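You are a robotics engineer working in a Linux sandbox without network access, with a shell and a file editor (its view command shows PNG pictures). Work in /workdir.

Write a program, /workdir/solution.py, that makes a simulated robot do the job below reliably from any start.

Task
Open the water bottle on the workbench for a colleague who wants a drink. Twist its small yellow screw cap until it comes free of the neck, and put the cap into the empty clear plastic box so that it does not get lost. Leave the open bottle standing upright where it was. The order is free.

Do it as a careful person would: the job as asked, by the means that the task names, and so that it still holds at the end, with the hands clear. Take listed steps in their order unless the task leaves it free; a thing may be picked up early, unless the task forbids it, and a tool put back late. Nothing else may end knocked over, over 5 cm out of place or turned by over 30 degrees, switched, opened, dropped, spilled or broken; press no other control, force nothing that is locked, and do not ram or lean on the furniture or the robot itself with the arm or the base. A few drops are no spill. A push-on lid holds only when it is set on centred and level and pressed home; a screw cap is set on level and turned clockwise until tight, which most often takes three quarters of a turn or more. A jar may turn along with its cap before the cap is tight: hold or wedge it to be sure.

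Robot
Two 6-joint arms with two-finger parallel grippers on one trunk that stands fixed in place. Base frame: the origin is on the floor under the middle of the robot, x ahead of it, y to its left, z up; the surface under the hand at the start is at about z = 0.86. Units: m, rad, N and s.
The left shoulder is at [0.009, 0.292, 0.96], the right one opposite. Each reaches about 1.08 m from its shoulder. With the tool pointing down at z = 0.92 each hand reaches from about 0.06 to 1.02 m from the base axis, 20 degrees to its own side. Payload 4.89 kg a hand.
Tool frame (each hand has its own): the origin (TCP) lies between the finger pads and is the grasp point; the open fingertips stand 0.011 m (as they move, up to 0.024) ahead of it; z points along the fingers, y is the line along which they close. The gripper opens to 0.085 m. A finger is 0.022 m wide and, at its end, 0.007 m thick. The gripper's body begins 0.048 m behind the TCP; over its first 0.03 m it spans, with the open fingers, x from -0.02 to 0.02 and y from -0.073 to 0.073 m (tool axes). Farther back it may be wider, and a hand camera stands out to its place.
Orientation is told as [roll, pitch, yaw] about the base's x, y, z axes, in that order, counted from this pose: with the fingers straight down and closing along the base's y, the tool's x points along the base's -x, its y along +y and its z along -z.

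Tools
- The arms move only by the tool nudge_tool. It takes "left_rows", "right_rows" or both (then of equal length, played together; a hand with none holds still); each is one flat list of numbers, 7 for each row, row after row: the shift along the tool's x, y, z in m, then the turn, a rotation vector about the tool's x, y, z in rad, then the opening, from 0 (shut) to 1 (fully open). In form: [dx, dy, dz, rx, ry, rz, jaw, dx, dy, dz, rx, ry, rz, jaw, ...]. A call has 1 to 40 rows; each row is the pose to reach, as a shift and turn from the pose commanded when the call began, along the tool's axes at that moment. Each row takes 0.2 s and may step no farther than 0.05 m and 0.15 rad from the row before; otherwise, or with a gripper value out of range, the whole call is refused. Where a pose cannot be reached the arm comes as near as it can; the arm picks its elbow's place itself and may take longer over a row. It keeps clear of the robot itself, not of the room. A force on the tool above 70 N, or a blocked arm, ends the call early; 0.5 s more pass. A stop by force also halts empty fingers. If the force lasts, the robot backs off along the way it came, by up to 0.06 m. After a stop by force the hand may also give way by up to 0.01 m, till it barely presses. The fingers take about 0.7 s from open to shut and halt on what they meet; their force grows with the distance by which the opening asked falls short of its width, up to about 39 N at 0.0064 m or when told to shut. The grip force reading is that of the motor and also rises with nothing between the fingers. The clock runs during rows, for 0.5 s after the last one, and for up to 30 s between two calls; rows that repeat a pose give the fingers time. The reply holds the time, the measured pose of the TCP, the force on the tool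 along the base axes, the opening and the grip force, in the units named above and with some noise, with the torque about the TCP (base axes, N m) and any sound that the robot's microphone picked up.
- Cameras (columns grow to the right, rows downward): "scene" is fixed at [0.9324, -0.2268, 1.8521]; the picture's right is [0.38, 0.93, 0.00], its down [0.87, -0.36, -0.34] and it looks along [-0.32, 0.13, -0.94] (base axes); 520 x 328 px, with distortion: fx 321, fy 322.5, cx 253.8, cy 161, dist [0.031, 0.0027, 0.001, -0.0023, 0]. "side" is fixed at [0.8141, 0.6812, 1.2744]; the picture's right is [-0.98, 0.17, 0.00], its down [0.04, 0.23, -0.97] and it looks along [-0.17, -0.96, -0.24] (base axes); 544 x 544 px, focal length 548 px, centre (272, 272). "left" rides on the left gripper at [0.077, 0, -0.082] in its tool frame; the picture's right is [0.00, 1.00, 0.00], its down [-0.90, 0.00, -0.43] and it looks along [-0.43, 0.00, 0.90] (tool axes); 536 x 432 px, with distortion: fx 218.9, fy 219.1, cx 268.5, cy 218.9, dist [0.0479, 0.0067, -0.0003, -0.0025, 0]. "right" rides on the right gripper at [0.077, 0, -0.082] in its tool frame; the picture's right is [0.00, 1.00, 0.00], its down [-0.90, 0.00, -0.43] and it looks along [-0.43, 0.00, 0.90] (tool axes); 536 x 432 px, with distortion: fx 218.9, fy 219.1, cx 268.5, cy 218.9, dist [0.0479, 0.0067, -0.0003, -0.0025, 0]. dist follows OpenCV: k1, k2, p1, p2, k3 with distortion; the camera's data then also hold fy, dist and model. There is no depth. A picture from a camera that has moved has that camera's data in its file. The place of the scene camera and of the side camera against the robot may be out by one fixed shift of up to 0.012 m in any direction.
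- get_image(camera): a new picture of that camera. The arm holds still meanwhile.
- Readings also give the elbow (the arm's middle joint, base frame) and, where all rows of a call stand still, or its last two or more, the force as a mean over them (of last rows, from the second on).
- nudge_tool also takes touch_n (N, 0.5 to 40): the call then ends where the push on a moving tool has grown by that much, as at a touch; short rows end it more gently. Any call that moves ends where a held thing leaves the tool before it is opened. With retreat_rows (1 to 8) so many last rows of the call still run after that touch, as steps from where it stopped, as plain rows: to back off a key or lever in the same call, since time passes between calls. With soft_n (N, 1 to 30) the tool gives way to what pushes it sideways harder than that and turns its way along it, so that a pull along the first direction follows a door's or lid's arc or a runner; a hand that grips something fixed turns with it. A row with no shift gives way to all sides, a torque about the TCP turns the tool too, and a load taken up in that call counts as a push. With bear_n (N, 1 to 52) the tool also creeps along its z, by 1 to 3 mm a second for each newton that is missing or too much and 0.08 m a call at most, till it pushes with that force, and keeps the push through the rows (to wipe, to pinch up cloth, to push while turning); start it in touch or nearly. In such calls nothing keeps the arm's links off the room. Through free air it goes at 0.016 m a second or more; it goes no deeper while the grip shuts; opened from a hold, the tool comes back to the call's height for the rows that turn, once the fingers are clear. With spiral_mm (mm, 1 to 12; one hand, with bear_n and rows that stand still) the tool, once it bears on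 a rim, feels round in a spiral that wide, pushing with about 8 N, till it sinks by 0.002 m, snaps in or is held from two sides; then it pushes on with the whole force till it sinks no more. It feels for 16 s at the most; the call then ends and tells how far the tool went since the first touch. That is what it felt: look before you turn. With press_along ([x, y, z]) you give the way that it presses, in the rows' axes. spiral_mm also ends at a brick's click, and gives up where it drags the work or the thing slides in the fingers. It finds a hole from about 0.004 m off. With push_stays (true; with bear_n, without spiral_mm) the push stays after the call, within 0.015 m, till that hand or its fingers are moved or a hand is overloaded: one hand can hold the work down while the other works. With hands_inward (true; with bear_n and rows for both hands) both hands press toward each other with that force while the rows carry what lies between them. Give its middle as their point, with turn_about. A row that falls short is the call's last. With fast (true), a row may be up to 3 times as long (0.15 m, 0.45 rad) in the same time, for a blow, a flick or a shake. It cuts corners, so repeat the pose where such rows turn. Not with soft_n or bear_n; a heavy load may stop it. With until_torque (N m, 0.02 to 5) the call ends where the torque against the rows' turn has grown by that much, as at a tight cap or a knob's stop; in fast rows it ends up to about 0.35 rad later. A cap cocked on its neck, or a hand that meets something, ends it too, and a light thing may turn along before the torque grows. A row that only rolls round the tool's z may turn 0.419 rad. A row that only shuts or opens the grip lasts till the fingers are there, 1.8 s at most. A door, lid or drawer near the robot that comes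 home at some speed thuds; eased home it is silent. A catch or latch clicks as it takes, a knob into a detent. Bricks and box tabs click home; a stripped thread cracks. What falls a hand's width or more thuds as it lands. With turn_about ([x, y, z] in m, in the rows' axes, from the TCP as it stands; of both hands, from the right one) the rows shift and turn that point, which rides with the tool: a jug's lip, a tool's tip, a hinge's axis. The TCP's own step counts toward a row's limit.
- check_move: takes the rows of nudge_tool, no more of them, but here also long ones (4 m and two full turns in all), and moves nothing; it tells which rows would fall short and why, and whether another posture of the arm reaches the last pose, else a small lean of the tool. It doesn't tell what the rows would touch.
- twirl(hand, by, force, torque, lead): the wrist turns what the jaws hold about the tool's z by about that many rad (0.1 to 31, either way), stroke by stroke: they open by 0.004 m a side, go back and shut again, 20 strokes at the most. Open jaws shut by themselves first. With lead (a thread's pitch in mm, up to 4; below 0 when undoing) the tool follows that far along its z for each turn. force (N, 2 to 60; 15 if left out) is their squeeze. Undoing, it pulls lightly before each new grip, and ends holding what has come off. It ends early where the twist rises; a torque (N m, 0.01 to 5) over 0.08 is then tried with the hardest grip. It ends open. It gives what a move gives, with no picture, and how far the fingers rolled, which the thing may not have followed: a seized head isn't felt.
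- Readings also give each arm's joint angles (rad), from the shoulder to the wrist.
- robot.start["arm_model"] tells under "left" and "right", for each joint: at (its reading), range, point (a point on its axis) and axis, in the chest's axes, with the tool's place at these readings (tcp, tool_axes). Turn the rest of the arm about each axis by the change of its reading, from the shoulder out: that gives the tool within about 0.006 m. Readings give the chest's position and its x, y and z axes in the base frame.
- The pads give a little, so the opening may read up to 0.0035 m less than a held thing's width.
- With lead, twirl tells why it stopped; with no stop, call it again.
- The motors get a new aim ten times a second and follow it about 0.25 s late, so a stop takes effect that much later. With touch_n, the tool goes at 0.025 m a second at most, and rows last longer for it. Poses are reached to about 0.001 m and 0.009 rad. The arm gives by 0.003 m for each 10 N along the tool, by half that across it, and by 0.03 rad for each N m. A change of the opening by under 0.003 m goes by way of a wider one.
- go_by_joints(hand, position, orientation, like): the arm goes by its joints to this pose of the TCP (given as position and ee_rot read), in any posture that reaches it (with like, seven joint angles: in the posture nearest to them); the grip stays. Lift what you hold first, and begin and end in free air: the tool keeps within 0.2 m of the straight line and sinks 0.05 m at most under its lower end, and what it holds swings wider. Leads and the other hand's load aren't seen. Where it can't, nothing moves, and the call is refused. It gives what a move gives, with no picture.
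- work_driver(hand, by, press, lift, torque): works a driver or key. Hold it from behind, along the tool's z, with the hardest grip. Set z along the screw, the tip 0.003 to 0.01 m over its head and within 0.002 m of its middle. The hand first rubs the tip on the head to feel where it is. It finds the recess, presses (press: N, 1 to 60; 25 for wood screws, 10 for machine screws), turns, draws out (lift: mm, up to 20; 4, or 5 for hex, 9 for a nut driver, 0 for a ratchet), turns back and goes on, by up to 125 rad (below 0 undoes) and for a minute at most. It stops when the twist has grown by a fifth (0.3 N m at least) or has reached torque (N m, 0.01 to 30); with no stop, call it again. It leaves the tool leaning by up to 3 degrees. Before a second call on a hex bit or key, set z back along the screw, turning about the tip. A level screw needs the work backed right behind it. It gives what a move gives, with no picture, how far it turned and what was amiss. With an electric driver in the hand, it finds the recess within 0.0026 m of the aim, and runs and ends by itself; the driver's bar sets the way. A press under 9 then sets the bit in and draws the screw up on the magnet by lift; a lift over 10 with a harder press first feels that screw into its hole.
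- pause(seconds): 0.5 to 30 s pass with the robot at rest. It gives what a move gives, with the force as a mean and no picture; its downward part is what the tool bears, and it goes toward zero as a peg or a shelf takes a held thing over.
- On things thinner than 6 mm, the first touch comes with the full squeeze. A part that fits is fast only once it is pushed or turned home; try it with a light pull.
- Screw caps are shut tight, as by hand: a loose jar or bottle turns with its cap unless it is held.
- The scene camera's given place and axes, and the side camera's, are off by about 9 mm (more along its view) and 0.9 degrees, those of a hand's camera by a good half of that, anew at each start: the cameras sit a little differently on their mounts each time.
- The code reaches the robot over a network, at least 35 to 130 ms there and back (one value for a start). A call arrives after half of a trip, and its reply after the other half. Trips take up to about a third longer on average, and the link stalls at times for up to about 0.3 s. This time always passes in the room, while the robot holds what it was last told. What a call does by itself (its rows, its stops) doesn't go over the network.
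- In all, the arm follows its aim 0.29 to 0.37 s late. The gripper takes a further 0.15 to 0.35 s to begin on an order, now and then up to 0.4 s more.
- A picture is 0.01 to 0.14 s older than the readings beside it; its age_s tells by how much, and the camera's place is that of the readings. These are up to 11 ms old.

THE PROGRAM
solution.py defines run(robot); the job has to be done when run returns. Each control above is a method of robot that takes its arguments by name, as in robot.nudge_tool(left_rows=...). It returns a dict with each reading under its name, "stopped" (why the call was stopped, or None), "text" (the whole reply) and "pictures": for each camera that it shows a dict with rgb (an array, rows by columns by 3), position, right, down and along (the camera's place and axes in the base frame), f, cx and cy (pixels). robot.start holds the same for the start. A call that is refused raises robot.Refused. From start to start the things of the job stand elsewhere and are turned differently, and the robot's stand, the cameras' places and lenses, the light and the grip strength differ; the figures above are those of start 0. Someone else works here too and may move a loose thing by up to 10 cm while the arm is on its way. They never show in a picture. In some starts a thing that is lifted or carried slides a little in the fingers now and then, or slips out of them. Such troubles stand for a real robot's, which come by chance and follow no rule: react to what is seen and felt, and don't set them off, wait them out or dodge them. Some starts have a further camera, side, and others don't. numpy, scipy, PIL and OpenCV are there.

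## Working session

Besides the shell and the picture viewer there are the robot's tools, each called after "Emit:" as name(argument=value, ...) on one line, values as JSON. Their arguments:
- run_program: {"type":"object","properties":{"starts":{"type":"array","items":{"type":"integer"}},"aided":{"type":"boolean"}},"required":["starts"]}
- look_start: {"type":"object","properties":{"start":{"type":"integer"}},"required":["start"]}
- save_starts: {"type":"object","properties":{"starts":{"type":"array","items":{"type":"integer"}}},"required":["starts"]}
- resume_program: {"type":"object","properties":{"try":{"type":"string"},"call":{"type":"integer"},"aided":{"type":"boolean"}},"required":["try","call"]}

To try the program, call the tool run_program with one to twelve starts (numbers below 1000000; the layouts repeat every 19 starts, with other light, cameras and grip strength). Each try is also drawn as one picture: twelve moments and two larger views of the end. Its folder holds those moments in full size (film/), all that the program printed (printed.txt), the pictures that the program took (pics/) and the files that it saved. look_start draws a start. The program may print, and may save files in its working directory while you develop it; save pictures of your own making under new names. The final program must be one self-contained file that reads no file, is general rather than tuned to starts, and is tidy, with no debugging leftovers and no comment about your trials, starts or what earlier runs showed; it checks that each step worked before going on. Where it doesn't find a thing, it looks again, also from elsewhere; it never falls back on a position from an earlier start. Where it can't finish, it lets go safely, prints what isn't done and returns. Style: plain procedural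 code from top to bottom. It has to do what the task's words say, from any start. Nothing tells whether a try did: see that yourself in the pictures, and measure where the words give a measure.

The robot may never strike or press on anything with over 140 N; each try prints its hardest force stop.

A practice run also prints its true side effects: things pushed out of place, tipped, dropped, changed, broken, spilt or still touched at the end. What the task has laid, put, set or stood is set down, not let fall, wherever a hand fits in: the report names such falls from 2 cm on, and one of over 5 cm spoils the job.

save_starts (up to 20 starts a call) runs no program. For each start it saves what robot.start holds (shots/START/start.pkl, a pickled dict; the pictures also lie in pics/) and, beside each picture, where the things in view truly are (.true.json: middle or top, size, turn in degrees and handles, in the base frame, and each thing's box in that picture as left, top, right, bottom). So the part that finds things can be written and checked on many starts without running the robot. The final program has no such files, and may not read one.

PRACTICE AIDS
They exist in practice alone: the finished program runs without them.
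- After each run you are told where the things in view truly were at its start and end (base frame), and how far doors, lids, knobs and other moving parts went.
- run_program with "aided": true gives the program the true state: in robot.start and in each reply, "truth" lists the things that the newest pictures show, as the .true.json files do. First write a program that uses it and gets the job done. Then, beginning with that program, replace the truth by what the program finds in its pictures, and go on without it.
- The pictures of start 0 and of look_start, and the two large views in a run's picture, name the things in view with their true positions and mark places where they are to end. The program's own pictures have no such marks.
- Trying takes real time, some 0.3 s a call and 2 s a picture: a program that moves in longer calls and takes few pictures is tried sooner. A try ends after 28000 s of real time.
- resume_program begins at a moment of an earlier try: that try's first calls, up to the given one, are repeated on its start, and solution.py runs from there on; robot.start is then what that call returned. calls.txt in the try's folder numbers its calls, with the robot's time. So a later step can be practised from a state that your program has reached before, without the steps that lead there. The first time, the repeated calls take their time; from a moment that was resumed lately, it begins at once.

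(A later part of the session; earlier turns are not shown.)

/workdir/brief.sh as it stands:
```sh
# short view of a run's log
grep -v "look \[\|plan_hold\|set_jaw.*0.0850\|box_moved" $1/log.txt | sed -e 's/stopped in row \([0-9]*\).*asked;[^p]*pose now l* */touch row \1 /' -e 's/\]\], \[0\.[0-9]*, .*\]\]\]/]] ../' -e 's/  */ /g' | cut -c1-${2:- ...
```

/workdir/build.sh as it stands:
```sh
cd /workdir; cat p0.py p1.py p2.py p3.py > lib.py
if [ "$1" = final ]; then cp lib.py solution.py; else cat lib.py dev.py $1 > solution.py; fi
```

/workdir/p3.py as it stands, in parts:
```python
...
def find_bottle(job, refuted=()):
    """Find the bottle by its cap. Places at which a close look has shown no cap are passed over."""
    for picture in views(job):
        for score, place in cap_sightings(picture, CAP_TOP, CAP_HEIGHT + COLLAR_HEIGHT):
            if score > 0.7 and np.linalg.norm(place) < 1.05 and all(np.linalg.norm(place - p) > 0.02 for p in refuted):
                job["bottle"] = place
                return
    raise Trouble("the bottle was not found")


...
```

```bash
cd /workdir && for s in 1 2 4 13 16; do echo == $s; sh brief.sh runs/024_start$s 170 | grep -v cap_sightings | grep -A42 INJECTED | cut -c1-170; done
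```

```text
== 1
INJECTED drop
> find_loose_cap [left, []]
t=121.0 set_jaw [left, 0.0580] -> 0.0590 pos [0.8357, 0.0549, 1.0339] F [-0.3, 0.3, 0.2] open 0.059
t=121.0 loose_caps -> [[0.8910, [0.9669 0.0516 0.86 ]] .. 
t=121.0 box_sighting -> [0.8894, [0.9193 0.0591 1.5097]] 
t=121.0 find_loose_cap -> [[0.9669 0.0516 0.86 ], True] 
> pick_up [[0.9669 0.0516 0.86 ], True]
t=121.0 pick_up -> None 
> find_loose_cap [left, [[0.9669 0.0516 0.86 ]]]
t=121.0 loose_caps -> [[0.8931, [0.9669 0.0516 0.86 ]] .. 
t=121.0 box_sighting -> [0.8864, [0.9214 0.0589 1.5097]] 
t=121.0 find_loose_cap -> [[0.9669 0.0516 0.86 ], True] 
> pick_up [[0.9669 0.0516 0.86 ], True]
t=121.0 pick_up -> None 
> find_loose_cap [left, [[0.9669 0.0516 0.86 ], [0.9669 0.0516 0.86 ]]]
t=121.0 loose_caps -> [[0.8835, [0.9671 0.0514 0.86 ]] .. 
t=121.0 box_sighting -> [0.8871, [0.9193 0.0591 1.5097]] 
t=121.0 find_loose_cap -> [[0.9671 0.0514 0.86 ], True] 
> let_go []
t=124.7 set_jaw [left, 0.0580] -> 0.0590 pos [0.8357, 0.0549, 1.0339] F [0.8, 0.8, -0.5] open 0.059
t=126.3 set_jaw [right, 0.0580] -> 0.0582 pos [0.3798, -0.4996, 1.2696] F [0.6, -0.6, -0.3] open 0.0582
t=131.2 move [left] -> None pos [0.3769, 0.5001, 1.2679] F [-0.7, -0.9, 0.6] open 0.0582
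t=132.4 move [left] -> None pos [0.3809, 0.5007, 1.2702] F [0.6, -0.5, 0.7] open 0.0587
t=132.4 let_go -> None 
== 2
INJECTED drop
> find_loose_cap [left, []]
t=111.8 set_jaw [left, 0.0580] -> 0.0581 pos [0.4735, -0.0255, 1.0317] F [0.0, 0.4, 0.1] open 0.0581
t=111.8 loose_caps -> [[0.4480, [ 0.4185 -0.2123 0.86 ]] .. 
t=111.8 loose_caps -> [[0.3799, [ 0.4324 -0.2159 0.86 ]] .. 
t=111.8 loose_caps -> [[0.4528, [ 0.4181 -0.2122 0.86 ]] .. 
t=111.8 loose_caps -> [[0.4472, [ 0.893 -0.2341 0.86 ]] .. 
t=117.0 move [left] -> None pos [0.3776, 0.5, 1.2711] F [0.0, 0.1, -0.7] open 0.0581
t=118.1 move [left] -> None pos [0.381, 0.5001, 1.2704] F [-0.3, 0.0, -0.1] open 0.0581
t=118.1 loose_caps -> [[0.3793, [ 0.4323 -0.2159 0.86 ]] .. 
t=121.7 move [left] -> None pos [0.4984, 0.0994, 1.2984] F [-0.3, -0.2, 0.3] open 0.0581
t=122.8 move [left] -> None pos [0.5008, 0.1008, 1.3004] F [-0.1, 0.3, -0.3] open 0.0581
t=122.8 loose_caps -> [[0.4467, [ 0.419 -0.215 0.86 ]] .. 
t=125.2 move [left] -> None pos [0.7207, 0.1007, 1.247] F [-0.7, -0.2, 0.4] open 0.0581
t=126.3 move [left] -> None pos [0.7197, 0.0993, 1.2508] F [-0.2, 0.3, -0.3] open 0.0581
t=126.3 loose_caps -> [[0.3320, [ 1.1627 -0.2282 0.86 ]] .. 
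t=130.1 move [left] -> None pos [0.7211, 0.0986, 1.2526] F [0.6, 0.0, 0.4] open 0.0581
t=131.2 move [left] -> None pos [0.7201, 0.1007, 1.2503] F [-0.7, -0.1, 0.4] open 0.0581
t=131.2 loose_caps -> [[0.3741, [0.6729 0.5629 0.86 ]]] 
t=137.6 move [left] -> None pos [0.7195, 0.0995, 1.2501] F [-0.1, -0.5, 0.4] open 0.0581
t=137.6 loose_caps -> [[0.5166, [ 0.4992 -0.1924 0.86 ]] .. 
t=141.9 move [left] -> None pos [0.3801, 0.4996, 1.2681] F [0.7, 0.0, 0.1] open 0.0581
t=145.3 move [right] -> None pos [0.5016, -0.101, 1.302] F [-0.5, 0.2, 0.7] open 0.0847
t=146.4 move [right] -> None pos [0.4996, -0.101, 1.2996] F [-0.1, 0.3, 0.6] open 0.0847
t=146.4 loose_caps -> [[0.3849, [ 0.4161 -0.2219 0.86 ]] .. 
t=148.9 move [right] -> None pos [0.7226, -0.1009, 1.2499] F [-0.6, -0.6, -1.0] open 0.0847
t=150.1 move [right] -> None pos [0.7195, -0.0999, 1.2501] F [0.9, 0.1, 0.1] open 0.0847
t=150.1 loose_caps -> [] 
t=154.0 move [right] -> None pos [0.7178, -0.0983, 1.2508] F [-0.3, -0.2, 0.2] open 0.0847
t=155.1 move [right] -> None pos [0.72, -0.1007, 1.2499] F [-0.2, -0.2, 0.2] open 0.0847
t=155.1 loose_caps -> [[0.4011, [ 0.4231 -0.2251 0.86 ]] .. 
t=161.6 move [right] -> None pos [0.7192, -0.0993, 1.2493] F [0.0, -0.8, -0.4] open 0.0847
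t=161.6 loose_caps -> [[0.3776, [ 0.5523 -0.2406 0.86 ]] .. 
t=165.9 move [right] -> None pos [0.3778, -0.499, 1.2674] F [0.4, 0.2, 0.1] open 0.0847
t=167.0 move [right] -> None pos [0.3796, -0.5005, 1.2698] F [-0.2, 0.2, 0.6] open 0.0847
t=167.0 find_loose_cap -> None 
t=167.0 choose_twister -> left 
t=172.8 move [left] -> None pos [0.5471, -0.1986, 1.1355] F [0.9, 0.4, -0.5] open 0.0581
t=173.8 move [left] -> None pos [0.5446, -0.1983, 1.1366] F [-0.3, 0.4, -0.5] open 0.0581
t=177.5 move [left] -> None pos [0.5453, -0.1976, 1.135] F [-0.2, -0.5, -0.1] open 0.0581
t=181.4 move [left] -> None pos [0.5439, -0.1993, 1.1366] F [-0.5, 0.1, 0.7] open 0.0581
t=185.0 move [left] -> None pos [0.5454, -0.1995, 1.1358] F [0.0, 0.8, 0.3] open 0.0581
t=187.4 move [left] -> None pos [0.545, -0.1981, 1.1363] F [-0.8, -0.2, 1.1] open 0.0581
== 4
INJECTED drop
> find_loose_cap [right, []]
t=115.3 set_jaw [right, 0.0580] -> 0.0579 pos [0.8015, -0.0176, 1.0334] F [0.0, -0.8, 1.1] open 0.0579
t=115.3 loose_caps -> [[0.9717, [ 0.8008 -0.017 0.926 ]]] 
t=115.3 box_sighting -> [0.9223, [ 0.8652 -0.0894 1.2217]] 
t=115.3 find_loose_cap -> [[ 0.8008 -0.017 0.926 ], True] 
> pick_up [[ 0.8008 -0.017 0.926 ], True]
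t=117.0 set_jaw [right, 0.0580] -> 0.0579 pos [0.8015, -0.0176, 1.0334] F [0.1, -0.1, 0.6] open 0.0579
t=118.6 move [right] -> None pos [0.7985, -0.0121, 1.0527] F [0.1, -0.2, 0.9] open 0.0579
t=118.6 box_sighting -> [0.8899, [ 0.8606 -0.0899 1.1956]] 
t=118.6 loose_caps -> [[0.9694, [ 0.8006 -0.0169 0.926 ]]] 
> grip_lying_cap [right, [ 0.8001 -0.0161 0.9532 0.0436 -0.0756 0.4981]]
t=120.0 move [right] -> None pos [0.7976, -0.0129, 1.0525] F [-1.0, 1.0, -0.3] open 0.0579
t=125.5 move [right] {'touch_n': 4} -> None pos [0.8004, -0.0166, 0.9386] F [-0.5, -0.6, 0.5] open 0.0579
t=126.5 move [right] -> None pos [0.8005, -0.0166, 0.9439] F [0.5, -0.1, 0.4] open 0.0579
t=128.6 set_jaw [right, 0] -> 0.0317 pos [0.8006, -0.0166, 0.944] F [-0.2, -0.2, 0.3] open 0.0317
t=131.1 move [right] -> None pos [0.799, -0.0117, 1.0533] F [0.7, 0.2, -0.2] open 0.0317
t=131.1 grip_lying_cap -> None 
t=131.1 pick_up -> right 
t=131.1 box_sighting -> [0.3350, [ 0.8707 -0.0928 1.2828]] 
> put_in_box [right]
t=133.5 move [right] -> None pos [0.8636, -0.0878, 0.9851] F [0.4, 0.7, -0.1] open 0.0317
t=133.5 box_sighting -> [0.8346, [ 0.8622 -0.086 1.1694]] 
t=138.8 move [right] {'touch_n': 4} -> touch row 23 pos [0.8627, -0.0897, 0.8874] F [-0.5, -0.4, -0.2] open 0.0317
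t=140.1 set_jaw [right, 0.0440] -> 0.0442 pos [0.8627, -0.0897, 0.8874] F [0.1, 0.3, 0.2] open 0.0442
t=142.4 move [right] -> None pos [0.8644, -0.0898, 0.9855] F [-0.1, 0.0, 0.0] open 0.0442
t=142.4 set_down -> True 
t=142.4 put_in_box -> True 
> find_loose_cap [right, []]
t=142.4 loose_caps -> [[0.9557, [ 0.8647 -0.0889 0.86 ]]] 
t=142.4 box_sighting -> [0.8491, [ 0.8613 -0.088 1.2217]] 
t=142.4 find_loose_cap -> [[ 0.8647 -0.0889 0.86 ], True] 
> let_go []
t=144.0 set_jaw [left, 0.0580] -> 0.0586 pos [0.3799, 0.5, 1.2694] F [-0.3, -0.1, 0.1] open 0.0586
t=145.2 set_jaw [right, 0.0580] -> 0.0578 pos [0.8644, -0.0898, 0.9853] F [-0.4, 0.1, -0.1] open 0.0578
t=150.2 move [right] -> None pos [0.3819, -0.5015, 1.2724] F [-0.1, -0.6, 0.3] open 0.0578
t=151.2 move [right] -> None pos [0.3801, -0.5004, 1.2704] F [0.2, 0.4, -0.7] open 0.0578
t=151.2 let_go -> None 
== 13
INJECTED drop
> find_loose_cap [right, []]
t=116.9 set_jaw [right, 0.0580] -> 0.0582 pos [0.6723, -0.1578, 1.035] F [0.4, -0.1, -0.2] open 0.0582
t=116.9 loose_caps -> [[0.9495, [ 0.6606 -0.1598 0.926 ]] .. 
t=116.9 box_sighting -> [0.7119, [ 0.7404 -0.1595 1.6319]] 
t=116.9 find_loose_cap -> [[ 0.6606 -0.1598 0.926 ], True] 
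> pick_up [[ 0.6606 -0.1598 0.926 ], True]
t=118.5 set_jaw [right, 0.0580] -> 0.0582 pos [0.6723, -0.1578, 1.035] F [-0.8, -0.9, -0.7] open 0.0582
t=119.6 move [right] -> None pos [0.6759, -0.1651, 1.0546] F [0.7, 0.3, -0.5] open 0.0582
t=119.6 box_sighting -> [0.6768, [ 0.7404 -0.1595 1.6581]] 
t=119.6 loose_caps -> [[0.9339, [ 0.6604 -0.1594 0.926 ]] .. 
> grip_lying_cap [right, [ 0.6629 -0.1604 0.9551 -0.246 0.0895 2.5034]]
t=121.0 move [right] -> None pos [0.6761, -0.1651, 1.0556] F [0.2, -0.4, 0.4] open 0.0582
t=126.8 move [right] {'touch_n': 4} -> None pos [0.6599, -0.1606, 0.9411] F [-0.3, 0.3, -0.4] open 0.0582
t=128.0 move [right] -> None pos [0.6617, -0.1598, 0.9458] F [-0.4, -0.8, 0.0] open 0.0582
t=129.7 set_jaw [right, 0] -> 0.0316 pos [0.6619, -0.1594, 0.9478] F [-1.2, -0.6, 2.6] open 0.0316
t=132.3 move [right] -> None pos [0.675, -0.1649, 1.0523] F [1.0, 0.4, -1.0] open 0.0316
t=133.4 move [right] -> None pos [0.6755, -0.164, 1.0551] F [-0.1, 0.0, -0.1] open 0.0316
t=133.4 grip_lying_cap -> None 
t=133.4 pick_up -> right 
t=133.4 box_sighting -> [0.5275, [ 0.7024 -0.1935 0.1484]] 
> put_in_box [right]
t=137.7 move [right] -> None pos [0.7454, -0.1559, 0.9889] F [-0.7, 0.3, 0.1] open 0.0316
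t=137.7 box_sighting -> [0.8611, [ 0.7427 -0.1612 1.7453]] 
t=142.8 move [right] -> None pos [0.7452, -0.1673, 0.9865] F [0.8, -0.6, -1.0] open 0.0316
t=142.8 box_sighting -> [0.8850, [ 0.7396 -0.1555 1.7715]] 
t=148.0 move [right] {'touch_n': 4} -> touch row 23 pos [0.745, -0.1623, 0.8886] F [0.4, 0.1, 1.8] open 0.0316
t=149.4 set_jaw [right, 0.0440] -> 0.0440 pos [0.7449, -0.1624, 0.8886] F [-0.4, -0.5, 0.7] open 0.044
t=151.7 move [right] -> None pos [0.7463, -0.1678, 0.9878] F [0.7, 0.0, 0.5] open 0.044
t=151.7 set_down -> True 
t=151.7 put_in_box -> True 
> find_loose_cap [right, []]
t=151.7 loose_caps -> [[0.9200, [ 0.7422 -0.1587 0.86 ]] .. 
t=151.7 box_sighting -> [0.8862, [ 0.74 -0.1576 1.7715]] 
t=151.7 find_loose_cap -> [[ 0.7422 -0.1587 0.86 ], True] 
> let_go []
t=153.4 set_jaw [left, 0.0580] -> 0.0586 pos [0.3798, 0.5001, 1.2696] F [0.8, 0.2, -0.4] open 0.0586
t=154.7 set_jaw [right, 0.0580] -> 0.0581 pos [0.7462, -0.1677, 0.9877] F [-0.6, 0.1, -0.5] open 0.0581
t=159.1 move [right] -> None pos [0.3796, -0.4983, 1.2713] F [0.0, -0.1, -0.2] open 0.0581
t=160.3 move [right] -> None pos [0.3801, -0.4998, 1.2704] F [-0.3, -0.2, -0.3] open 0.0581
t=160.3 let_go -> None 
== 16
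INJECTED drop
> find_loose_cap [right, []]
t=121.2 set_jaw [right, 0.0580] -> 0.0586 pos [0.5461, 0.1584, 1.0305] F [0.0, -0.4, 0.4] open 0.0586
t=121.2 loose_caps -> [[0.9581, [0.5425 0.1583 0.926 ]]] 
t=121.2 box_sighting -> [0.8156, [0.5043 0.2447 0.7854]] 
t=121.2 find_loose_cap -> [[0.5425 0.1583 0.926 ], True] 
> pick_up [[0.5425 0.1583 0.926 ], True]
t=122.4 set_jaw [right, 0.0580] -> 0.0586 pos [0.5461, 0.1584, 1.0305] F [0.4, 0.2, -0.7] open 0.0586
t=123.6 move [right] -> None pos [0.5431, 0.159, 1.0535] F [-0.4, 0.0, -0.5] open 0.0586
t=123.6 box_sighting -> [0.8454, [0.5043 0.2447 0.8116]] 
t=123.6 loose_caps -> [[0.9522, [0.5419 0.1582 0.926 ]]] 
> grip_lying_cap [right, [0.5419 0.1582 0.952 0. 0. 0.6138]]
t=124.9 move [right] -> None pos [0.5425, 0.1581, 1.0516] F [0.5, -0.7, 0.1] open 0.0586
t=130.5 move [right] {'touch_n': 4} -> None pos [0.5402, 0.157, 0.9384] F [-0.1, -0.1, -0.1] open 0.0586
t=131.6 move [right] -> None pos [0.5414, 0.158, 0.9436] F [0.1, -0.4, 0.6] open 0.0586
t=133.8 set_jaw [right, 0] -> 0.0311 pos [0.5414, 0.1581, 0.9437] F [-0.8, -0.2, 0.4] open 0.0311
t=136.4 move [right] -> None pos [0.542, 0.1575, 1.052] F [-0.3, -0.1, -0.2] open 0.0311
t=136.4 grip_lying_cap -> None 
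t=136.4 pick_up -> right 
t=136.4 box_sighting -> [0.9444, [0.5028 0.2375 0.8116]] 
> put_in_box [right]
t=138.4 move [right] -> None pos [0.5034, 0.2451, 0.9841] F [0.9, 0.0, -0.5] open 0.0311
t=139.5 move [right] -> None pos [0.5051, 0.2443, 0.9867] F [0.5, -1.3, -0.1] open 0.0311
t=139.5 box_sighting -> [0.4830, [0.5422 0.2389 2.3562]] 
> find_box []
t=139.5 box_sighting -> [0.1750, [ 0.4296 -0.5583 0. ]] 
t=139.5 box_sighting -> [0.3599, [0.4591 0.2887 0.7767]] 
t=139.5 box_sighting -> [0.5071, [0.4736 0.2071 0.7505]] 
t=146.1 move [right] -> None pos [0.3748, -0.4971, 1.2729] F [0.0, 0.2, -0.5] open 0.0311
t=147.2 move [right] -> None pos [0.3806, -0.5002, 1.2708] F [0.0, -0.1, -0.1] open 0.0311
t=147.2 box_sighting -> [0.9988, [0.5029 0.2374 0.7854]] 
t=147.2 find_box -> None 
t=153.0 move [right] -> None pos [0.5094, 0.2338, 0.9807] F [-0.6, -0.1, 0.2] open 0.0311
t=154.1 move [right] -> None pos [0.5025, 0.2385, 0.988] F [0.3, 0.4, 0.7] open 0.0311
t=154.1 box_sighting -> [0.4791, [0.5029 0.2724 2.4086]] 
t=159.6 move [right] {'touch_n': 4} -> touch row 24 pos [0.5022, 0.2393, 0.8873] F [0.2, 0.5, 1.4] open 0.0311
t=161.1 set_jaw [right, 0.0440] -> 0.0440 pos [0.5022, 0.2392, 0.8873] F [-0.5, 0.3, 0.3] open 0.044
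t=163.4 move [right] -> None pos [0.5036, 0.238, 0.9861] F [0.1, -0.6, -0.3] open 0.044
t=163.4 set_down -> True 
t=163.4 put_in_box -> True 
> find_loose_cap [right, []]
t=163.4 loose_caps -> [[0.9652, [0.5029 0.2418 0.86 ]]] 
t=163.4 box_sighting -> [0.7779, [0.5087 0.2403 0.7854]] 
```

View /workdir/runs/024_start2/film.png

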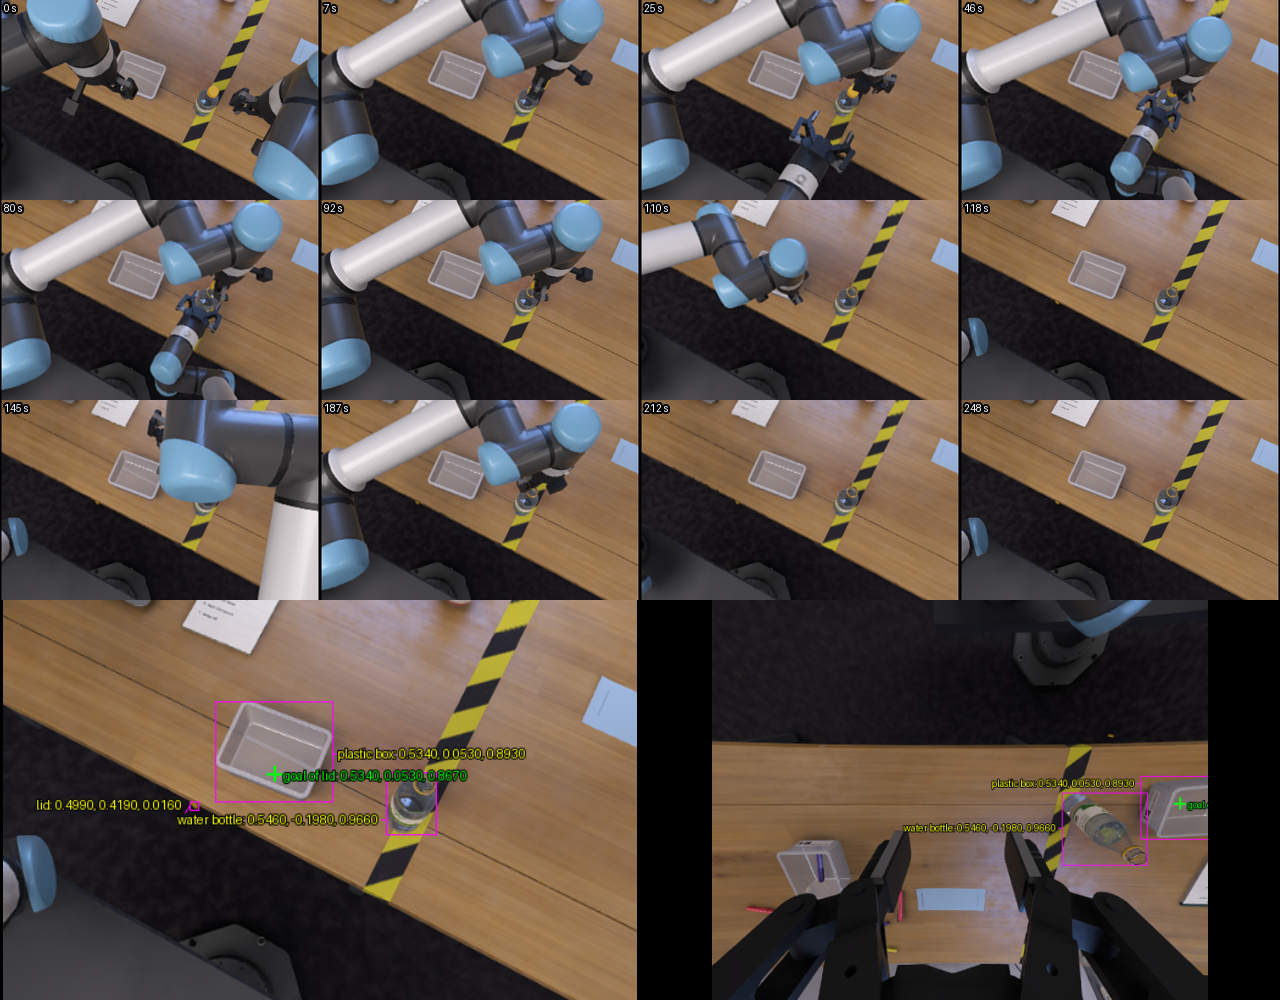

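```bash
cd /workdir && sed -i 's/raise Trouble("the bottle was not found")/raise Trouble("the yellow cap was not found")/' p3.py && sed s/MODEX/gap/ inj_spot.py > inj_tmp.py; sh build.sh inj_tmp.py
```

```text
(no output)
```

Emit:
run_program(starts=[0,1,2,12,13,14,17,19,31,32,33,11])

```text
start 0: the program ran to its end; ended at 162 s after 68 calls; force stops 0; side effects: water tipped; spilled 254 ml or g; water was pushed out of place; something was spilt; picture: runs/025_start0/film.png
truly, at the start (base frame, m): water bottle middle [0.841, -0.179, 0.966], turned -14.0 degrees; lid middle [0.841, -0.179, 1.07], turned -14.0 degrees; plastic box middle [0.913, -0.017, 0.893], turned -30.0 degrees
truly, at the end (base frame, m): water bottle middle [0.732, -0.265, 0.891], turned -52.0 degrees; lid middle [0.701, -0.181, 0.866], turned 162.0 degrees; plastic box middle [0.913, -0.017, 0.893], turned -30.0 degrees
truly, parts that move: spray trigger turns from 0 (shut) to 17 (open) degrees: -0 at the start, -0 to -0 on the way, -0 at the end; kitchen scale tare button slides from 0 (shut) to 2 (open) mm: -0 at the start, -0 to -0 on the way, -0 at the end
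Stopped: the left hand did not get where it should (None).
Not done: the cap is not in the box.

start 1: the program ran to its end; ended at 230 s after 109 calls; force stops 0; side effects: none; picture: runs/025_start1/film.png
truly, at the start (base frame, m): water bottle middle [0.687, -0.011, 0.966], turned 158.0 degrees; lid middle [0.687, -0.011, 1.07], turned 158.0 degrees; plastic box middle [0.922, 0.058, 0.893], turned 87.0 degrees
truly, at the end (base frame, m): water bottle middle [0.688, -0.012, 0.966], turned 159.0 degrees; lid middle [0.941, 0.06, 0.87], turned -95.0 degrees; plastic box middle [0.922, 0.058, 0.893], turned 87.0 degrees
truly, parts that move: spray trigger turns from 0 (shut) to 17 (open) degrees: -0 at the start, -0 to -0 on the way, -0 at the end
INJECT gap 0.05703043993535324 [ 0.742   0.0047  1.1359 -0.0062  0.0018  2.189 ]
The bottle stands open and its cap lies in the box.

start 2: the program ran to its end; ended at 214 s after 111 calls; force stops 0; side effects: none; picture: runs/025_start2/film.png
truly, at the start (base frame, m): water bottle middle [0.545, -0.199, 0.966], turned -113.0 degrees; lid middle [0.545, -0.199, 1.07], turned -113.0 degrees; plastic box middle [0.534, 0.053, 0.893], turned 6.0 degrees
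truly, at the end (base frame, m): water bottle middle [0.544, -0.198, 0.966], turned -111.0 degrees; lid middle [0.525, 0.049, 0.87], turned -71.0 degrees; plastic box middle [0.534, 0.053, 0.893], turned 6.0 degrees
truly, parts that move: kitchen scale tare button slides from 0 (shut) to 2 (open) mm: -0 at the start, -0 to -0 on the way, -0 at the end
INJECT gap 0.060181767703018245 [ 0.5431 -0.1386  1.1363  0.0021 -0.0067  1.881 ]
The bottle stands open and its cap lies in the box.

start 12: the program ran to its end; ended at 204 s after 98 calls; force stops 0; side effects: none; picture: runs/025_start12/film.png
truly, at the start (base frame, m): water bottle middle [0.578, -0.072, 0.966], turned -153.0 degrees; lid middle [0.578, -0.072, 1.07], turned -153.0 degrees; plastic box middle [0.68, 0.082, 0.893], turned 76.0 degrees
truly, at the end (base frame, m): water bottle middle [0.579, -0.071, 0.966], turned -154.0 degrees; lid middle [0.679, 0.089, 0.87], turned -143.0 degrees; plastic box middle [0.68, 0.082, 0.893], turned 76.0 degrees
truly, parts that move: spray trigger turns from 0 (shut) to 17 (open) degrees: -0 at the start, -0 to -0 on the way, -0 at the end; kitchen scale tare button slides from 0 (shut) to 2 (open) mm: -0 at the start, -0 to -0 on the way, -0 at the end
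INJECT gap 0.058377541783066436 [ 0.611  -0.0238  1.1357 -0.0049  0.0007  2.992 ]
The bottle stands open and its cap lies in the box.

start 13: the program ran to its end; ended at 234 s after 112 calls; force stops 0; side effects: none; picture: runs/025_start13/film.png
truly, at the start (base frame, m): water bottle middle [0.579, -0.16, 0.966], turned -42.0 degrees; lid middle [0.579, -0.16, 1.07], turned -42.0 degrees; plastic box middle [0.746, -0.162, 0.893], turned -86.0 degrees
truly, at the end (base frame, m): water bottle middle [0.58, -0.16, 0.966], turned -48.0 degrees; lid middle [0.743, -0.166, 0.87], turned -14.0 degrees; plastic box middle [0.746, -0.162, 0.893], turned -86.0 degrees
truly, parts that move: spray trigger turns from 0 (shut) to 17 (open) degrees: -0 at the start, -0 to -0 on the way, -0 at the end
INJECT gap 0.05802435068151711 [ 0.6366 -0.1613  1.1356  0.0033 -0.0062  2.843 ]
The bottle stands open and its cap lies in the box.

start 14: the program ran to its end; ended at 228 s after 111 calls; force stops 0; side effects: none; picture: runs/025_start14/film.png
truly, at the start (base frame, m): water bottle middle [0.54, -0.124, 0.966], turned 98.0 degrees; lid middle [0.54, -0.124, 1.07], turned 98.0 degrees; plastic box middle [0.702, -0.114, 0.893], turned -51.0 degrees
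truly, at the end (base frame, m): water bottle middle [0.541, -0.124, 0.966], turned 101.0 degrees; lid middle [0.7, -0.114, 0.87], turned 5.0 degrees; plastic box middle [0.702, -0.114, 0.893], turned -51.0 degrees
truly, parts that move: spray trigger turns from 0 (shut) to 17 (open) degrees: -0 at the start, -0 to -0 on the way, -0 at the end
INJECT gap 0.05387777752778933 [ 0.5929 -0.1202  1.1366  0.0058  0.0079  2.925 ]
The bottle stands open and its cap lies in the box.

start 17: the program ran to its end; ended at 205 s after 91 calls; force stops 0; side effects: water tipped; spilled 252 ml or g; water was pushed out of place; something was spilt; picture: runs/025_start17/film.png
truly, at the start (base frame, m): water bottle middle [0.736, -0.122, 0.966], turned -114.0 degrees; lid middle [0.736, -0.122, 1.07], turned -114.0 degrees; plastic box middle [0.969, -0.004, 0.893], turned -91.0 degrees
truly, at the end (base frame, m): water bottle middle [0.772, -0.256, 0.891], turned -166.0 degrees; lid middle [0.964, -0.023, 0.87], turned -20.0 degrees; plastic box middle [0.969, -0.005, 0.893], turned -92.0 degrees
truly, parts that move: spray trigger turns from 0 (shut) to 17 (open) degrees: -0 at the start, -0 to -0 on the way, -0 at the end; kitchen scale tare button slides from 0 (shut) to 2 (open) mm: -0 at the start, -0 to -0 on the way, -0 at the end
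INJECT gap 0.05424026685137553 [ 0.7833 -0.0974  0.9855  0.2339 -0.1879 -0.267 ]
The bottle stands open and its cap lies in the box.

start 19: the program ran to its end; ended at 159 s after 69 calls; force stops 0; side effects: none; picture: runs/025_start19/film.png
truly, at the start (base frame, m): water bottle middle [0.841, -0.179, 0.966], turned -13.0 degrees; lid middle [0.841, -0.179, 1.07], turned -14.0 degrees; plastic box middle [0.913, -0.017, 0.893], turned -30.0 degrees
truly, at the end (base frame, m): water bottle middle [0.84, -0.18, 0.966], turned -13.0 degrees; lid middle [0.701, -0.12, 0.866], turned 159.0 degrees; plastic box middle [0.913, -0.017, 0.893], turned -30.0 degrees
truly, parts that move: spray trigger turns from 0 (shut) to 17 (open) degrees: -0 at the start, -0 to -0 on the way, -0 at the end; kitchen scale tare button slides from 0 (shut) to 2 (open) mm: -0 at the start, -0 to -0 on the way, -0 at the end
Stopped: the left hand did not get where it should (None).
Not done: the cap is not in the box.

start 31: the program ran to its end; ended at 214 s after 110 calls; force stops 0; side effects: none; picture: runs/025_start31/film.png
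truly, at the start (base frame, m): water bottle middle [0.578, -0.072, 0.966], turned -153.0 degrees; lid middle [0.578, -0.072, 1.07], turned -153.0 degrees; plastic box middle [0.68, 0.082, 0.893], turned 76.0 degrees
truly, at the end (base frame, m): water bottle middle [0.577, -0.07, 0.966], turned -154.0 degrees; lid middle [0.678, 0.088, 0.87], turned -130.0 degrees; plastic box middle [0.68, 0.082, 0.893], turned 76.0 degrees
truly, parts that move: spray trigger turns from 0 (shut) to 17 (open) degrees: -0 at the start, -0 to -0 on the way, -0 at the end; kitchen scale tare button slides from 0 (shut) to 2 (open) mm: -0 at the start, -0 to -0 on the way, -0 at the end
INJECT gap 0.052972468393686835 [ 0.6071 -0.0271  1.1368 -0.0035 -0.0041  2.049 ]
The bottle stands open and its cap lies in the box.

start 32: the program ran to its end; ended at 226 s after 104 calls; force stops 0; side effects: none; picture: runs/025_start32/film.png
truly, at the start (base frame, m): water bottle middle [0.579, -0.16, 0.966], turned -42.0 degrees; lid middle [0.579, -0.16, 1.07], turned -42.0 degrees; plastic box middle [0.746, -0.162, 0.893], turned -86.0 degrees
truly, at the end (base frame, m): water bottle middle [0.579, -0.161, 0.966], turned -43.0 degrees; lid middle [0.744, -0.156, 0.87], turned 56.0 degrees; plastic box middle [0.746, -0.162, 0.893], turned -86.0 degrees
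INJECT gap 0.05434856018210234 [ 0.6334 -0.1606  1.1368 -0.0044 -0.0008  2.847 ]
The bottle stands open and its cap lies in the box.

start 33: the program ran to its end; ended at 234 s after 110 calls; force stops 0; side effects: none; picture: runs/025_start33/film.png
truly, at the start (base frame, m): water bottle middle [0.54, -0.124, 0.966], turned 98.0 degrees; lid middle [0.54, -0.124, 1.07], turned 98.0 degrees; plastic box middle [0.702, -0.114, 0.893], turned -50.0 degrees
truly, at the end (base frame, m): water bottle middle [0.542, -0.122, 0.966], turned 98.0 degrees; lid middle [0.699, -0.126, 0.87], turned 149.0 degrees; plastic box middle [0.699, -0.128, 0.893], turned -50.0 degrees
truly, parts that move: spray trigger turns from 0 (shut) to 17 (open) degrees: -0 at the start, -0 to -0 on the way, -0 at the end
INJECT gap 0.06106717491466869 [ 0.5995 -0.1195  1.1361 -0.0018 -0.0061  1.958 ]
The bottle stands open and its cap lies in the box.

start 11: the program ran to its end; ended at 225 s after 104 calls; force stops 0; side effects: none; picture: runs/025_start11/film.png
truly, at the start (base frame, m): water bottle middle [0.566, -0.123, 0.966], turned -98.0 degrees; lid middle [0.566, -0.123, 1.07], turned -98.0 degrees; plastic box middle [0.805, -0.185, 0.893], turned 53.0 degrees
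truly, at the end (base frame, m): water bottle middle [0.563, -0.12, 0.966], turned -100.0 degrees; lid middle [0.792, -0.189, 0.87], turned 117.0 degrees; plastic box middle [0.805, -0.185, 0.893], turned 53.0 degrees
truly, parts that move: spray trigger turns from 0 (shut) to 17 (open) degrees: -0 at the start, -0 to -0 on the way, -0 at the end
INJECT gap 0.05217278182082443 [ 0.6161 -0.1365  1.1366  0.0007  0.0029  2.922 ]
The bottle stands open and its cap lies in the box.
```

```bash
cd /workdir; for s in 0 17 19; do echo == $s; sh brief.sh runs/025_start$s 170 | grep -v "cap_sightings" | grep -B6 -A22 -m1 "pick_up ->" ; done; echo == 13; sh brief.sh runs/025_start13 170 | grep -v "cap_sightings" | grep -A90 INJECTED
```

```text
== 0
t=127.1 move [left] -> None pos [0.7579, 0.0596, 0.9863] F [-0.1, 0.6, 0.1] open 0.0582
t=132.6 move [left] {'touch_n': 4} -> touch row 24 pos [0.7579, 0.0601, 0.8793] F [-0.6, 0.9, 1.9] open 0.0582
t=133.8 move [left] -> None pos [0.7578, 0.0598, 0.8846] F [-0.6, -0.1, 0.4] open 0.0582
t=135.4 set_jaw [left, 0] -> 0.0317 pos [0.7578, 0.0598, 0.8846] F [0.6, -0.2, 1.3] open 0.0317
t=137.9 move [left] -> None pos [0.7573, 0.0597, 0.9858] F [0.3, 0.9, 0.0] open 0.0317
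t=137.9 grip_lying_cap -> None 
t=137.9 pick_up -> left 
t=137.9 box_sighting -> [1.0000, [ 0.899 -0.0177 2.5918]] 
 ! nudge_tool ['left hand out of reach, approached as far as the arm can: row 7 (row 7: joint 3 at its end (1 is at the shoulder); short by 0.012 m and 0.0 rad)'] [[-0.3,
t=141.3 move [left] -> None pos [0.8549, -0.1202, 0.9856] F [-0.3, 1.3, 0.8] open 0.0317
 ! nudge_tool ['left hand out of reach, approached as far as the arm can: row 1 (row 1: joint 3 at its end (1 is at the shoulder); short by 0.012 m and 0.0 rad)'] [[0.7, 
t=142.3 move [left] -> None pos [0.855, -0.1212, 0.985] F [0.7, 1.6, 0.8] open 0.0317
> let_go []
t=143.7 set_jaw [right, 0.0580] -> 0.0581 pos [0.3794, -0.4993, 1.2691] F [0.4, -0.3, 0.1] open 0.0581
> lay_aside [left]
t=145.9 move [left] -> None pos [0.6995, -0.1804, 0.9872] F [0.6, 0.5, -0.4] open 0.0317
t=151.1 move [left] {'touch_n': 4} -> touch row 23 pos [0.7004, -0.1802, 0.8844] F [1.0, 0.6, 1.4] open 0.0317
t=152.6 set_jaw [left, 0.0440] -> 0.0444 pos [0.7003, -0.1802, 0.8844] F [-0.1, 0.5, 0.4] open 0.0444
t=154.9 move [left] -> None pos [0.7001, -0.1794, 0.986] F [1.0, -0.1, 0.8] open 0.0444
t=154.9 set_down -> True 
t=154.9 lay_aside -> None 
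t=160.6 move [left] -> None pos [0.3811, 0.4986, 1.2718] F [0.5, 0.3, -0.7] open 0.0444
t=161.8 move [left] -> None pos [0.3802, 0.4999, 1.2699] F [0.1, -0.7, -0.1] open 0.0444
t=161.8 let_go -> None 
== 17
t=138.5 move [left] -> None pos [0.7267, 0.0317, 0.9853] F [0.0, 0.2, -0.5] open 0.0585
t=143.8 move [left] {'touch_n': 4} -> touch row 24 pos [0.7269, 0.0322, 0.8794] F [-0.4, 0.5, 1.5] open 0.0585
t=145.0 move [left] -> None pos [0.7271, 0.0321, 0.8846] F [-0.5, 0.8, -0.1] open 0.0585
t=146.5 set_jaw [left, 0] -> 0.0310 pos [0.7271, 0.0321, 0.8846] F [-0.6, -0.9, -0.3] open 0.031
t=148.9 move [left] -> None pos [0.7269, 0.0312, 0.9855] F [-0.5, -0.6, 0.6] open 0.031
t=148.9 grip_lying_cap -> None 
t=148.9 pick_up -> left 
t=148.9 box_sighting -> [0.9986, [ 0.9776 -0.0062 1.5446]] 
t=152.4 move [left] -> None pos [0.7819, -0.1003, 0.9858] F [0.2, 0.2, 0.9] open 0.031
t=153.6 move [left] -> None pos [0.7838, -0.0966, 0.985] F [0.2, 0.3, 0.5] open 0.031
 ! nudge_tool ['heard: thud'] [[-0.3, 0.3, -1.0], 0.0455, [-0.6, 0.2, 0.1], 0.0443]
t=154.9 set_jaw [left, 0.0450] -> 0.0455 pos [0.7837, -0.0966, 0.985] F [-0.3, 0.3, -1.0] open 0.0455
t=156.7 set_jaw [left, 0] -> 0.0000 pos [0.7837, -0.0966, 0.985] F [-1.0, -0.1, 0.4] open 0.0
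INJECTED drop
> find_loose_cap [left, []]
t=158.5 set_jaw [left, 0.0580] -> 0.0582 pos [0.7837, -0.0966, 0.985] F [-0.2, -0.9, -0.3] open 0.0582
t=158.5 loose_caps -> [[0.9660, [ 0.8486 -0.1224 0.86 ]] .. 
t=158.5 box_sighting -> [0.2206, [0.8996 0.0016 1.4835]] 
t=158.5 find_loose_cap -> [[ 0.8486 -0.1224 0.86 ], True] 
> pick_up [[ 0.8486 -0.1224 0.86 ], True]
t=161.2 set_jaw [left, 0.0580] -> 0.0582 pos [0.7837, -0.0966, 0.985] F [0.4, 0.0, -0.7] open 0.0582
t=165.8 move [left] -> None pos [0.8444, -0.0931, 0.9917] F [-0.3, -0.4, -0.2] open 0.0582
t=166.9 move [left] -> None pos [0.8437, -0.0967, 0.9899] F [0.3, -0.1, -0.1] open 0.0582
t=166.9 box_sighting -> [0.4205, [ 0.9714 -0.0042 1.5446]] 
t=166.9 loose_caps -> [[0.9578, [ 0.8478 -0.1219 0.86 ]] .. 
> grip_lying_cap [left, [ 0.847 -0.1175 0.8902 0.0758 -0.4297 1.4919]]
t=168.4 move [left] -> None pos [0.8439, -0.0956, 0.9899] F [-0.5, 0.6, 0.0] open 0.0582
t=173.9 move [left] {'touch_n': 4} -> touch row 24 pos [0.8461, -0.118, 0.8853] F [0.2, -0.9, 2.5] open 0.0582
t=175.0 move [left] -> None pos [0.8471, -0.118, 0.8894] F [-0.5, 0.7, 0.1] open 0.0582
== 19
t=125.6 move [left] -> None pos [0.7288, -0.0302, 0.9869] F [0.0, 0.3, 0.8] open 0.0585
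t=130.9 move [left] {'touch_n': 4} -> touch row 24 pos [0.7303, -0.0304, 0.8792] F [1.0, 0.6, 0.7] open 0.0585
t=132.1 move [left] -> None pos [0.7282, -0.0312, 0.8844] F [-0.5, -0.3, -0.6] open 0.0585
t=134.3 set_jaw [left, 0] -> 0.0315 pos [0.7283, -0.0311, 0.8844] F [-0.7, -0.2, -0.4] open 0.0315
t=136.7 move [left] -> None pos [0.7286, -0.0311, 0.986] F [-0.5, 1.1, 0.4] open 0.0315
t=136.7 grip_lying_cap -> None 
t=136.7 pick_up -> left 
t=136.7 box_sighting -> [1.0000, [ 0.9215 -0.0118 2.6442]] 
 ! nudge_tool ['left hand out of reach, approached as far as the arm can: row 5 (row 5: joint 3 at its end (1 is at the shoulder); short by 0.019 m and 0.035 rad)'] [[-0.
t=139.5 move [left] -> None pos [0.8503, -0.1158, 0.9854] F [-0.4, 0.0, -0.8] open 0.0315
 ! nudge_tool ['left hand out of reach, approached as far as the arm can: row 1 (row 1: joint 3 at its end (1 is at the shoulder); short by 0.016 m and 0.017 rad)'] [[-0.
t=140.5 move [left] -> None pos [0.8512, -0.1166, 0.9857] F [-0.5, -0.9, 0.4] open 0.0314
> let_go []
t=141.8 set_jaw [right, 0.0580] -> 0.0580 pos [0.3806, -0.4999, 1.2698] F [-0.1, -0.4, -0.1] open 0.058
> lay_aside [left]
t=143.8 move [left] -> None pos [0.7004, -0.1205, 0.9849] F [-0.3, -0.1, -0.4] open 0.0314
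t=149.0 move [left] {'touch_n': 4} -> touch row 23 pos [0.6995, -0.1196, 0.8843] F [-0.5, 0.0, 0.5] open 0.0314
t=150.4 set_jaw [left, 0.0440] -> 0.0440 pos [0.6995, -0.1197, 0.8842] F [-0.3, -0.4, -0.4] open 0.044
t=152.7 move [left] -> None pos [0.6997, -0.1193, 0.9875] F [-0.1, 0.1, -1.0] open 0.044
t=152.7 set_down -> True 
t=152.7 lay_aside -> None 
t=158.1 move [left] -> None pos [0.383, 0.5018, 1.268] F [-0.7, 0.2, 0.5] open 0.044
t=159.2 move [left] -> None pos [0.3804, 0.4995, 1.2711] F [0.1, -0.7, 0.2] open 0.044
t=159.2 let_go -> None 
== 13
INJECTED drop
> find_loose_cap [right, []]
t=106.7 set_jaw [right, 0.0580] -> 0.0578 pos [0.6352, -0.16, 1.1363] F [0.0, -0.3, -0.2] open 0.0578
t=106.7 loose_caps -> [[0.9041, [ 0.6273 -0.159 0.86 ]] .. 
t=106.7 box_sighting -> [0.8207, [ 0.7382 -0.1577 1.6581]] 
t=106.7 find_loose_cap -> [[ 0.6273 -0.159 0.86 ], True] 
> make_room [[ 0.6273 -0.159 0.86 ]]
> move_open_bottle [[-0.0305 0.074 ]]
t=117.3 move [right] -> None pos [0.3818, -0.5005, 1.2692] F [0.0, 0.4, 0.3] open 0.0578
t=118.5 move [right] -> None pos [0.3805, -0.501, 1.27] F [0.3, -0.3, 0.1] open 0.0578
t=124.1 move [left] -> None pos [0.463, -0.0826, 1.1622] F [0.4, -0.6, -0.1] open 0.0853
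t=125.3 move [left] -> None pos [0.4656, -0.0863, 1.1629] F [-0.9, -0.7, 0.5] open 0.0853
t=128.0 move [left] -> None pos [0.5109, -0.1175, 1.0074] F [0.2, -0.5, 0.0] open 0.0853
t=129.2 move [left] -> None pos [0.5113, -0.1149, 1.0087] F [0.0, 0.2, 0.3] open 0.0853
t=129.2 collar_seen -> True 
t=132.1 move [left] -> None pos [0.5761, -0.158, 0.9738] F [0.3, -0.4, -0.1] open 0.0853
t=133.3 move [left] -> None pos [0.5759, -0.158, 0.9707] F [0.1, 0.4, 0.0] open 0.0853
t=134.4 set_jaw [left, 0.0700] -> 0.0704 pos [0.5759, -0.158, 0.9708] F [-0.2, 0.9, 0.4] open 0.0704
t=136.7 set_jaw [left, 0] -> 0.0591 pos [0.5755, -0.1579, 0.9712] F [-1.4, -0.4, 3.7] open 0.0591
> leave_bottle [[-0.0305 0.074 ]]
> shift_bottle [[-0.0305 0.074 ]]
t=141.2 move [left] -> None pos [0.5452, -0.0841, 0.9775] F [0.6, -2.4, 3.0] open 0.058
t=142.7 move [left] {'touch_n': 7} -> touch row 4 i pos [0.5453, -0.0842, 0.9775] F [0.0, -0.4, -2.7] open 0.058
t=142.7 shift_bottle -> None 
t=144.0 set_jaw [left, 0.0670] -> 0.0680 pos [0.5459, -0.0854, 0.9777] F [-0.1, -0.1, -0.4] open 0.068
t=147.4 move [left] -> None pos [0.4916, -0.0492, 1.0092] F [0.5, 1.2, -0.4] open 0.0854
t=147.4 collar_seen -> True 
t=149.8 move [left] -> None pos [0.4451, -0.018, 1.1613] F [0.8, 0.6, -0.4] open 0.0854
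t=151.0 move [left] -> None pos [0.4475, -0.0193, 1.1634] F [0.1, -0.1, -0.4] open 0.0854
t=151.0 leave_bottle -> None 
t=155.7 move [left] -> None pos [0.3809, 0.5012, 1.2746] F [-0.5, -0.9, 0.0] open 0.0854
t=156.9 move [left] -> None pos [0.3804, 0.5, 1.2698] F [-0.1, -0.2, -0.4] open 0.0854
t=156.9 move_open_bottle -> None 
t=156.9 make_room -> None 
> pick_up [[ 0.6273 -0.159 0.86 ], True]
t=158.0 set_jaw [right, 0.0580] -> 0.0578 pos [0.3805, -0.501, 1.27] F [0.7, 0.6, 0.5] open 0.0578
t=161.9 move [right] -> None pos [0.6281, -0.1563, 0.9853] F [-0.2, -0.3, 0.4] open 0.0578
t=163.1 move [right] -> None pos [0.6267, -0.1606, 0.9864] F [0.1, -0.1, -0.7] open 0.0578
t=163.1 box_sighting -> [0.3047, [ 0.7283 -0.1854 0.1134]] 
t=163.1 loose_caps -> [[0.9615, [ 0.6339 -0.159 0.86 ]] .. 
t=164.8 move [right] -> None pos [0.6236, -0.1642, 0.9879] F [-0.7, 0.5, 0.3] open 0.0578
t=164.8 box_sighting -> [0.4801, [ 0.7386 -0.1615 1.6493]] 
t=164.8 loose_caps -> [[0.9583, [ 0.6346 -0.1594 0.86 ]]] 
> grip_lying_cap [right, [ 0.6329 -0.16 0.8883 0.164 0.0597 0.1652]]
t=166.3 move [right] -> None pos [0.6243, -0.1626, 0.9881] F [0.2, -0.1, 0.1] open 0.0578
t=171.6 move [right] {'touch_n': 4} -> touch row 24 pos [0.6337, -0.1606, 0.882] F [-0.1, 0.9, 2.2] open 0.0578
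t=172.8 move [right] -> None pos [0.6327, -0.1588, 0.887] F [0.1, 0.3, -0.3] open 0.0578
t=175.2 set_jaw [right, 0] -> 0.0314 pos [0.6327, -0.1588, 0.8871] F [0.7, -0.5, 0.1] open 0.0314
t=177.6 move [right] -> None pos [0.6232, -0.1633, 0.9885] F [0.2, 0.0, -0.1] open 0.0314
t=177.6 grip_lying_cap -> None 
t=177.6 pick_up -> right 
t=177.6 box_sighting -> [0.8960, [ 0.7289 -0.1689 1.6581]] 
> put_in_box [right]
t=180.8 move [right] -> None pos [0.739, -0.1581, 0.9867] F [0.5, 0.5, -0.2] open 0.0314
t=180.8 box_sighting -> [0.8746, [ 0.7449 -0.1633 1.6319]] 
t=180.8 box_sighting -> [0.8758, [ 0.7449 -0.1633 1.6319]] 
t=185.9 move [right] {'touch_n': 4} -> touch row 21 pos [0.7448, -0.163, 0.8935] F [-0.6, 0.5, 0.4] open 0.0314
t=187.1 set_jaw [right, 0.0440] -> 0.0440 pos [0.7448, -0.163, 0.8934] F [0.7, 0.0, 0.9] open 0.044
t=189.4 move [right] -> None pos [0.7429, -0.1649, 0.9876] F [-0.5, 0.0, 0.2] open 0.044
t=190.6 move [right] -> None pos [0.7454, -0.1623, 0.9845] F [-0.6, -0.4, -0.4] open 0.044
t=190.6 set_down -> True 
t=190.6 put_in_box -> True 
> find_loose_cap [right, []]
t=190.6 loose_caps -> [[0.9090, [ 0.744 -0.1631 0.86 ]] .. 
t=190.6 box_sighting -> [0.8585, [ 0.7469 -0.1634 1.6232]] 
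t=190.6 find_loose_cap -> [[ 0.744 -0.1631 0.86 ], True] 
> let_go []
t=192.5 set_jaw [left, 0.0580] -> 0.0583 pos [0.3804, 0.5, 1.2699] F [-0.2, -0.7, 0.0] open 0.0583
t=193.9 set_jaw [right, 0.0580] -> 0.0580 pos [0.7454, -0.1623, 0.9846] F [-0.9, 0.4, 0.1] open 0.058
> move_open_bottle [[0, 0]]
t=198.2 move [right] -> None pos [0.3797, -0.4994, 1.2671] F [-0.2, -0.5, 0.2] open 0.058
t=199.4 move [right] -> None pos [0.3792, -0.5, 1.271] F [0.2, 0.4, -0.6] open 0.058
t=205.5 move [left] -> None pos [0.4335, -0.013, 1.1642] F [-0.2, 0.2, -0.1] open 0.085
t=208.3 move [left] -> None pos [0.4806, -0.0398, 1.008] F [0.3, -0.2, 0.1] open 0.085
t=208.3 collar_seen -> True 
t=211.2 move [left] -> None pos [0.5453, -0.0843, 0.972] F [-0.3, -0.2, 0.4] open 0.085
t=212.5 set_jaw [left, 0.0700] -> 0.0705 pos [0.5453, -0.0842, 0.972] F [-0.2, 0.5, 0.3] open 0.0705
t=214.7 set_jaw [left, 0] -> 0.0581 pos [0.5448, -0.0841, 0.9725] F [-0.4, -0.1, 2.3] open 0.0581
> leave_bottle [[0, 0]]
> shift_bottle [[ 0.0305 -0.074 ]]
t=219.3 move [left] -> None pos [0.5769, -0.1582, 0.979] F [-0.8, 2.5, 2.8] open 0.0581
t=220.8 move [left] {'touch_n': 7} -> touch row 5 i pos [0.5758, -0.1578, 0.9785] F [0.6, 0.9, -1.4] open 0.0581
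t=220.8 shift_bottle -> None 
t=222.2 set_jaw [left, 0.0670] -> 0.0677 pos [0.5758, -0.1577, 0.9786] F [0.3, 0.4, 0.5] open 0.0677
t=225.5 move [left] -> None pos [0.5222, -0.1235, 1.0071] F [0.3, -0.7, -0.3] open 0.0852
t=225.5 collar_seen -> True 
t=228.0 move [left] -> None pos [0.4783, -0.095, 1.1643] F [0.7, -1.0, 0.5] open 0.0852
t=228.0 leave_bottle -> None 
t=233.0 move [left] -> None pos [0.3759, 0.5011, 1.2695] F [0.3, -1.7, 1.1] open 0.0852
t=234.2 move [left] -> None pos [0.381, 0.4991, 1.2704] F [0.4, -0.2, -0.7] open 0.0852
t=234.2 move_open_bottle -> None 
```

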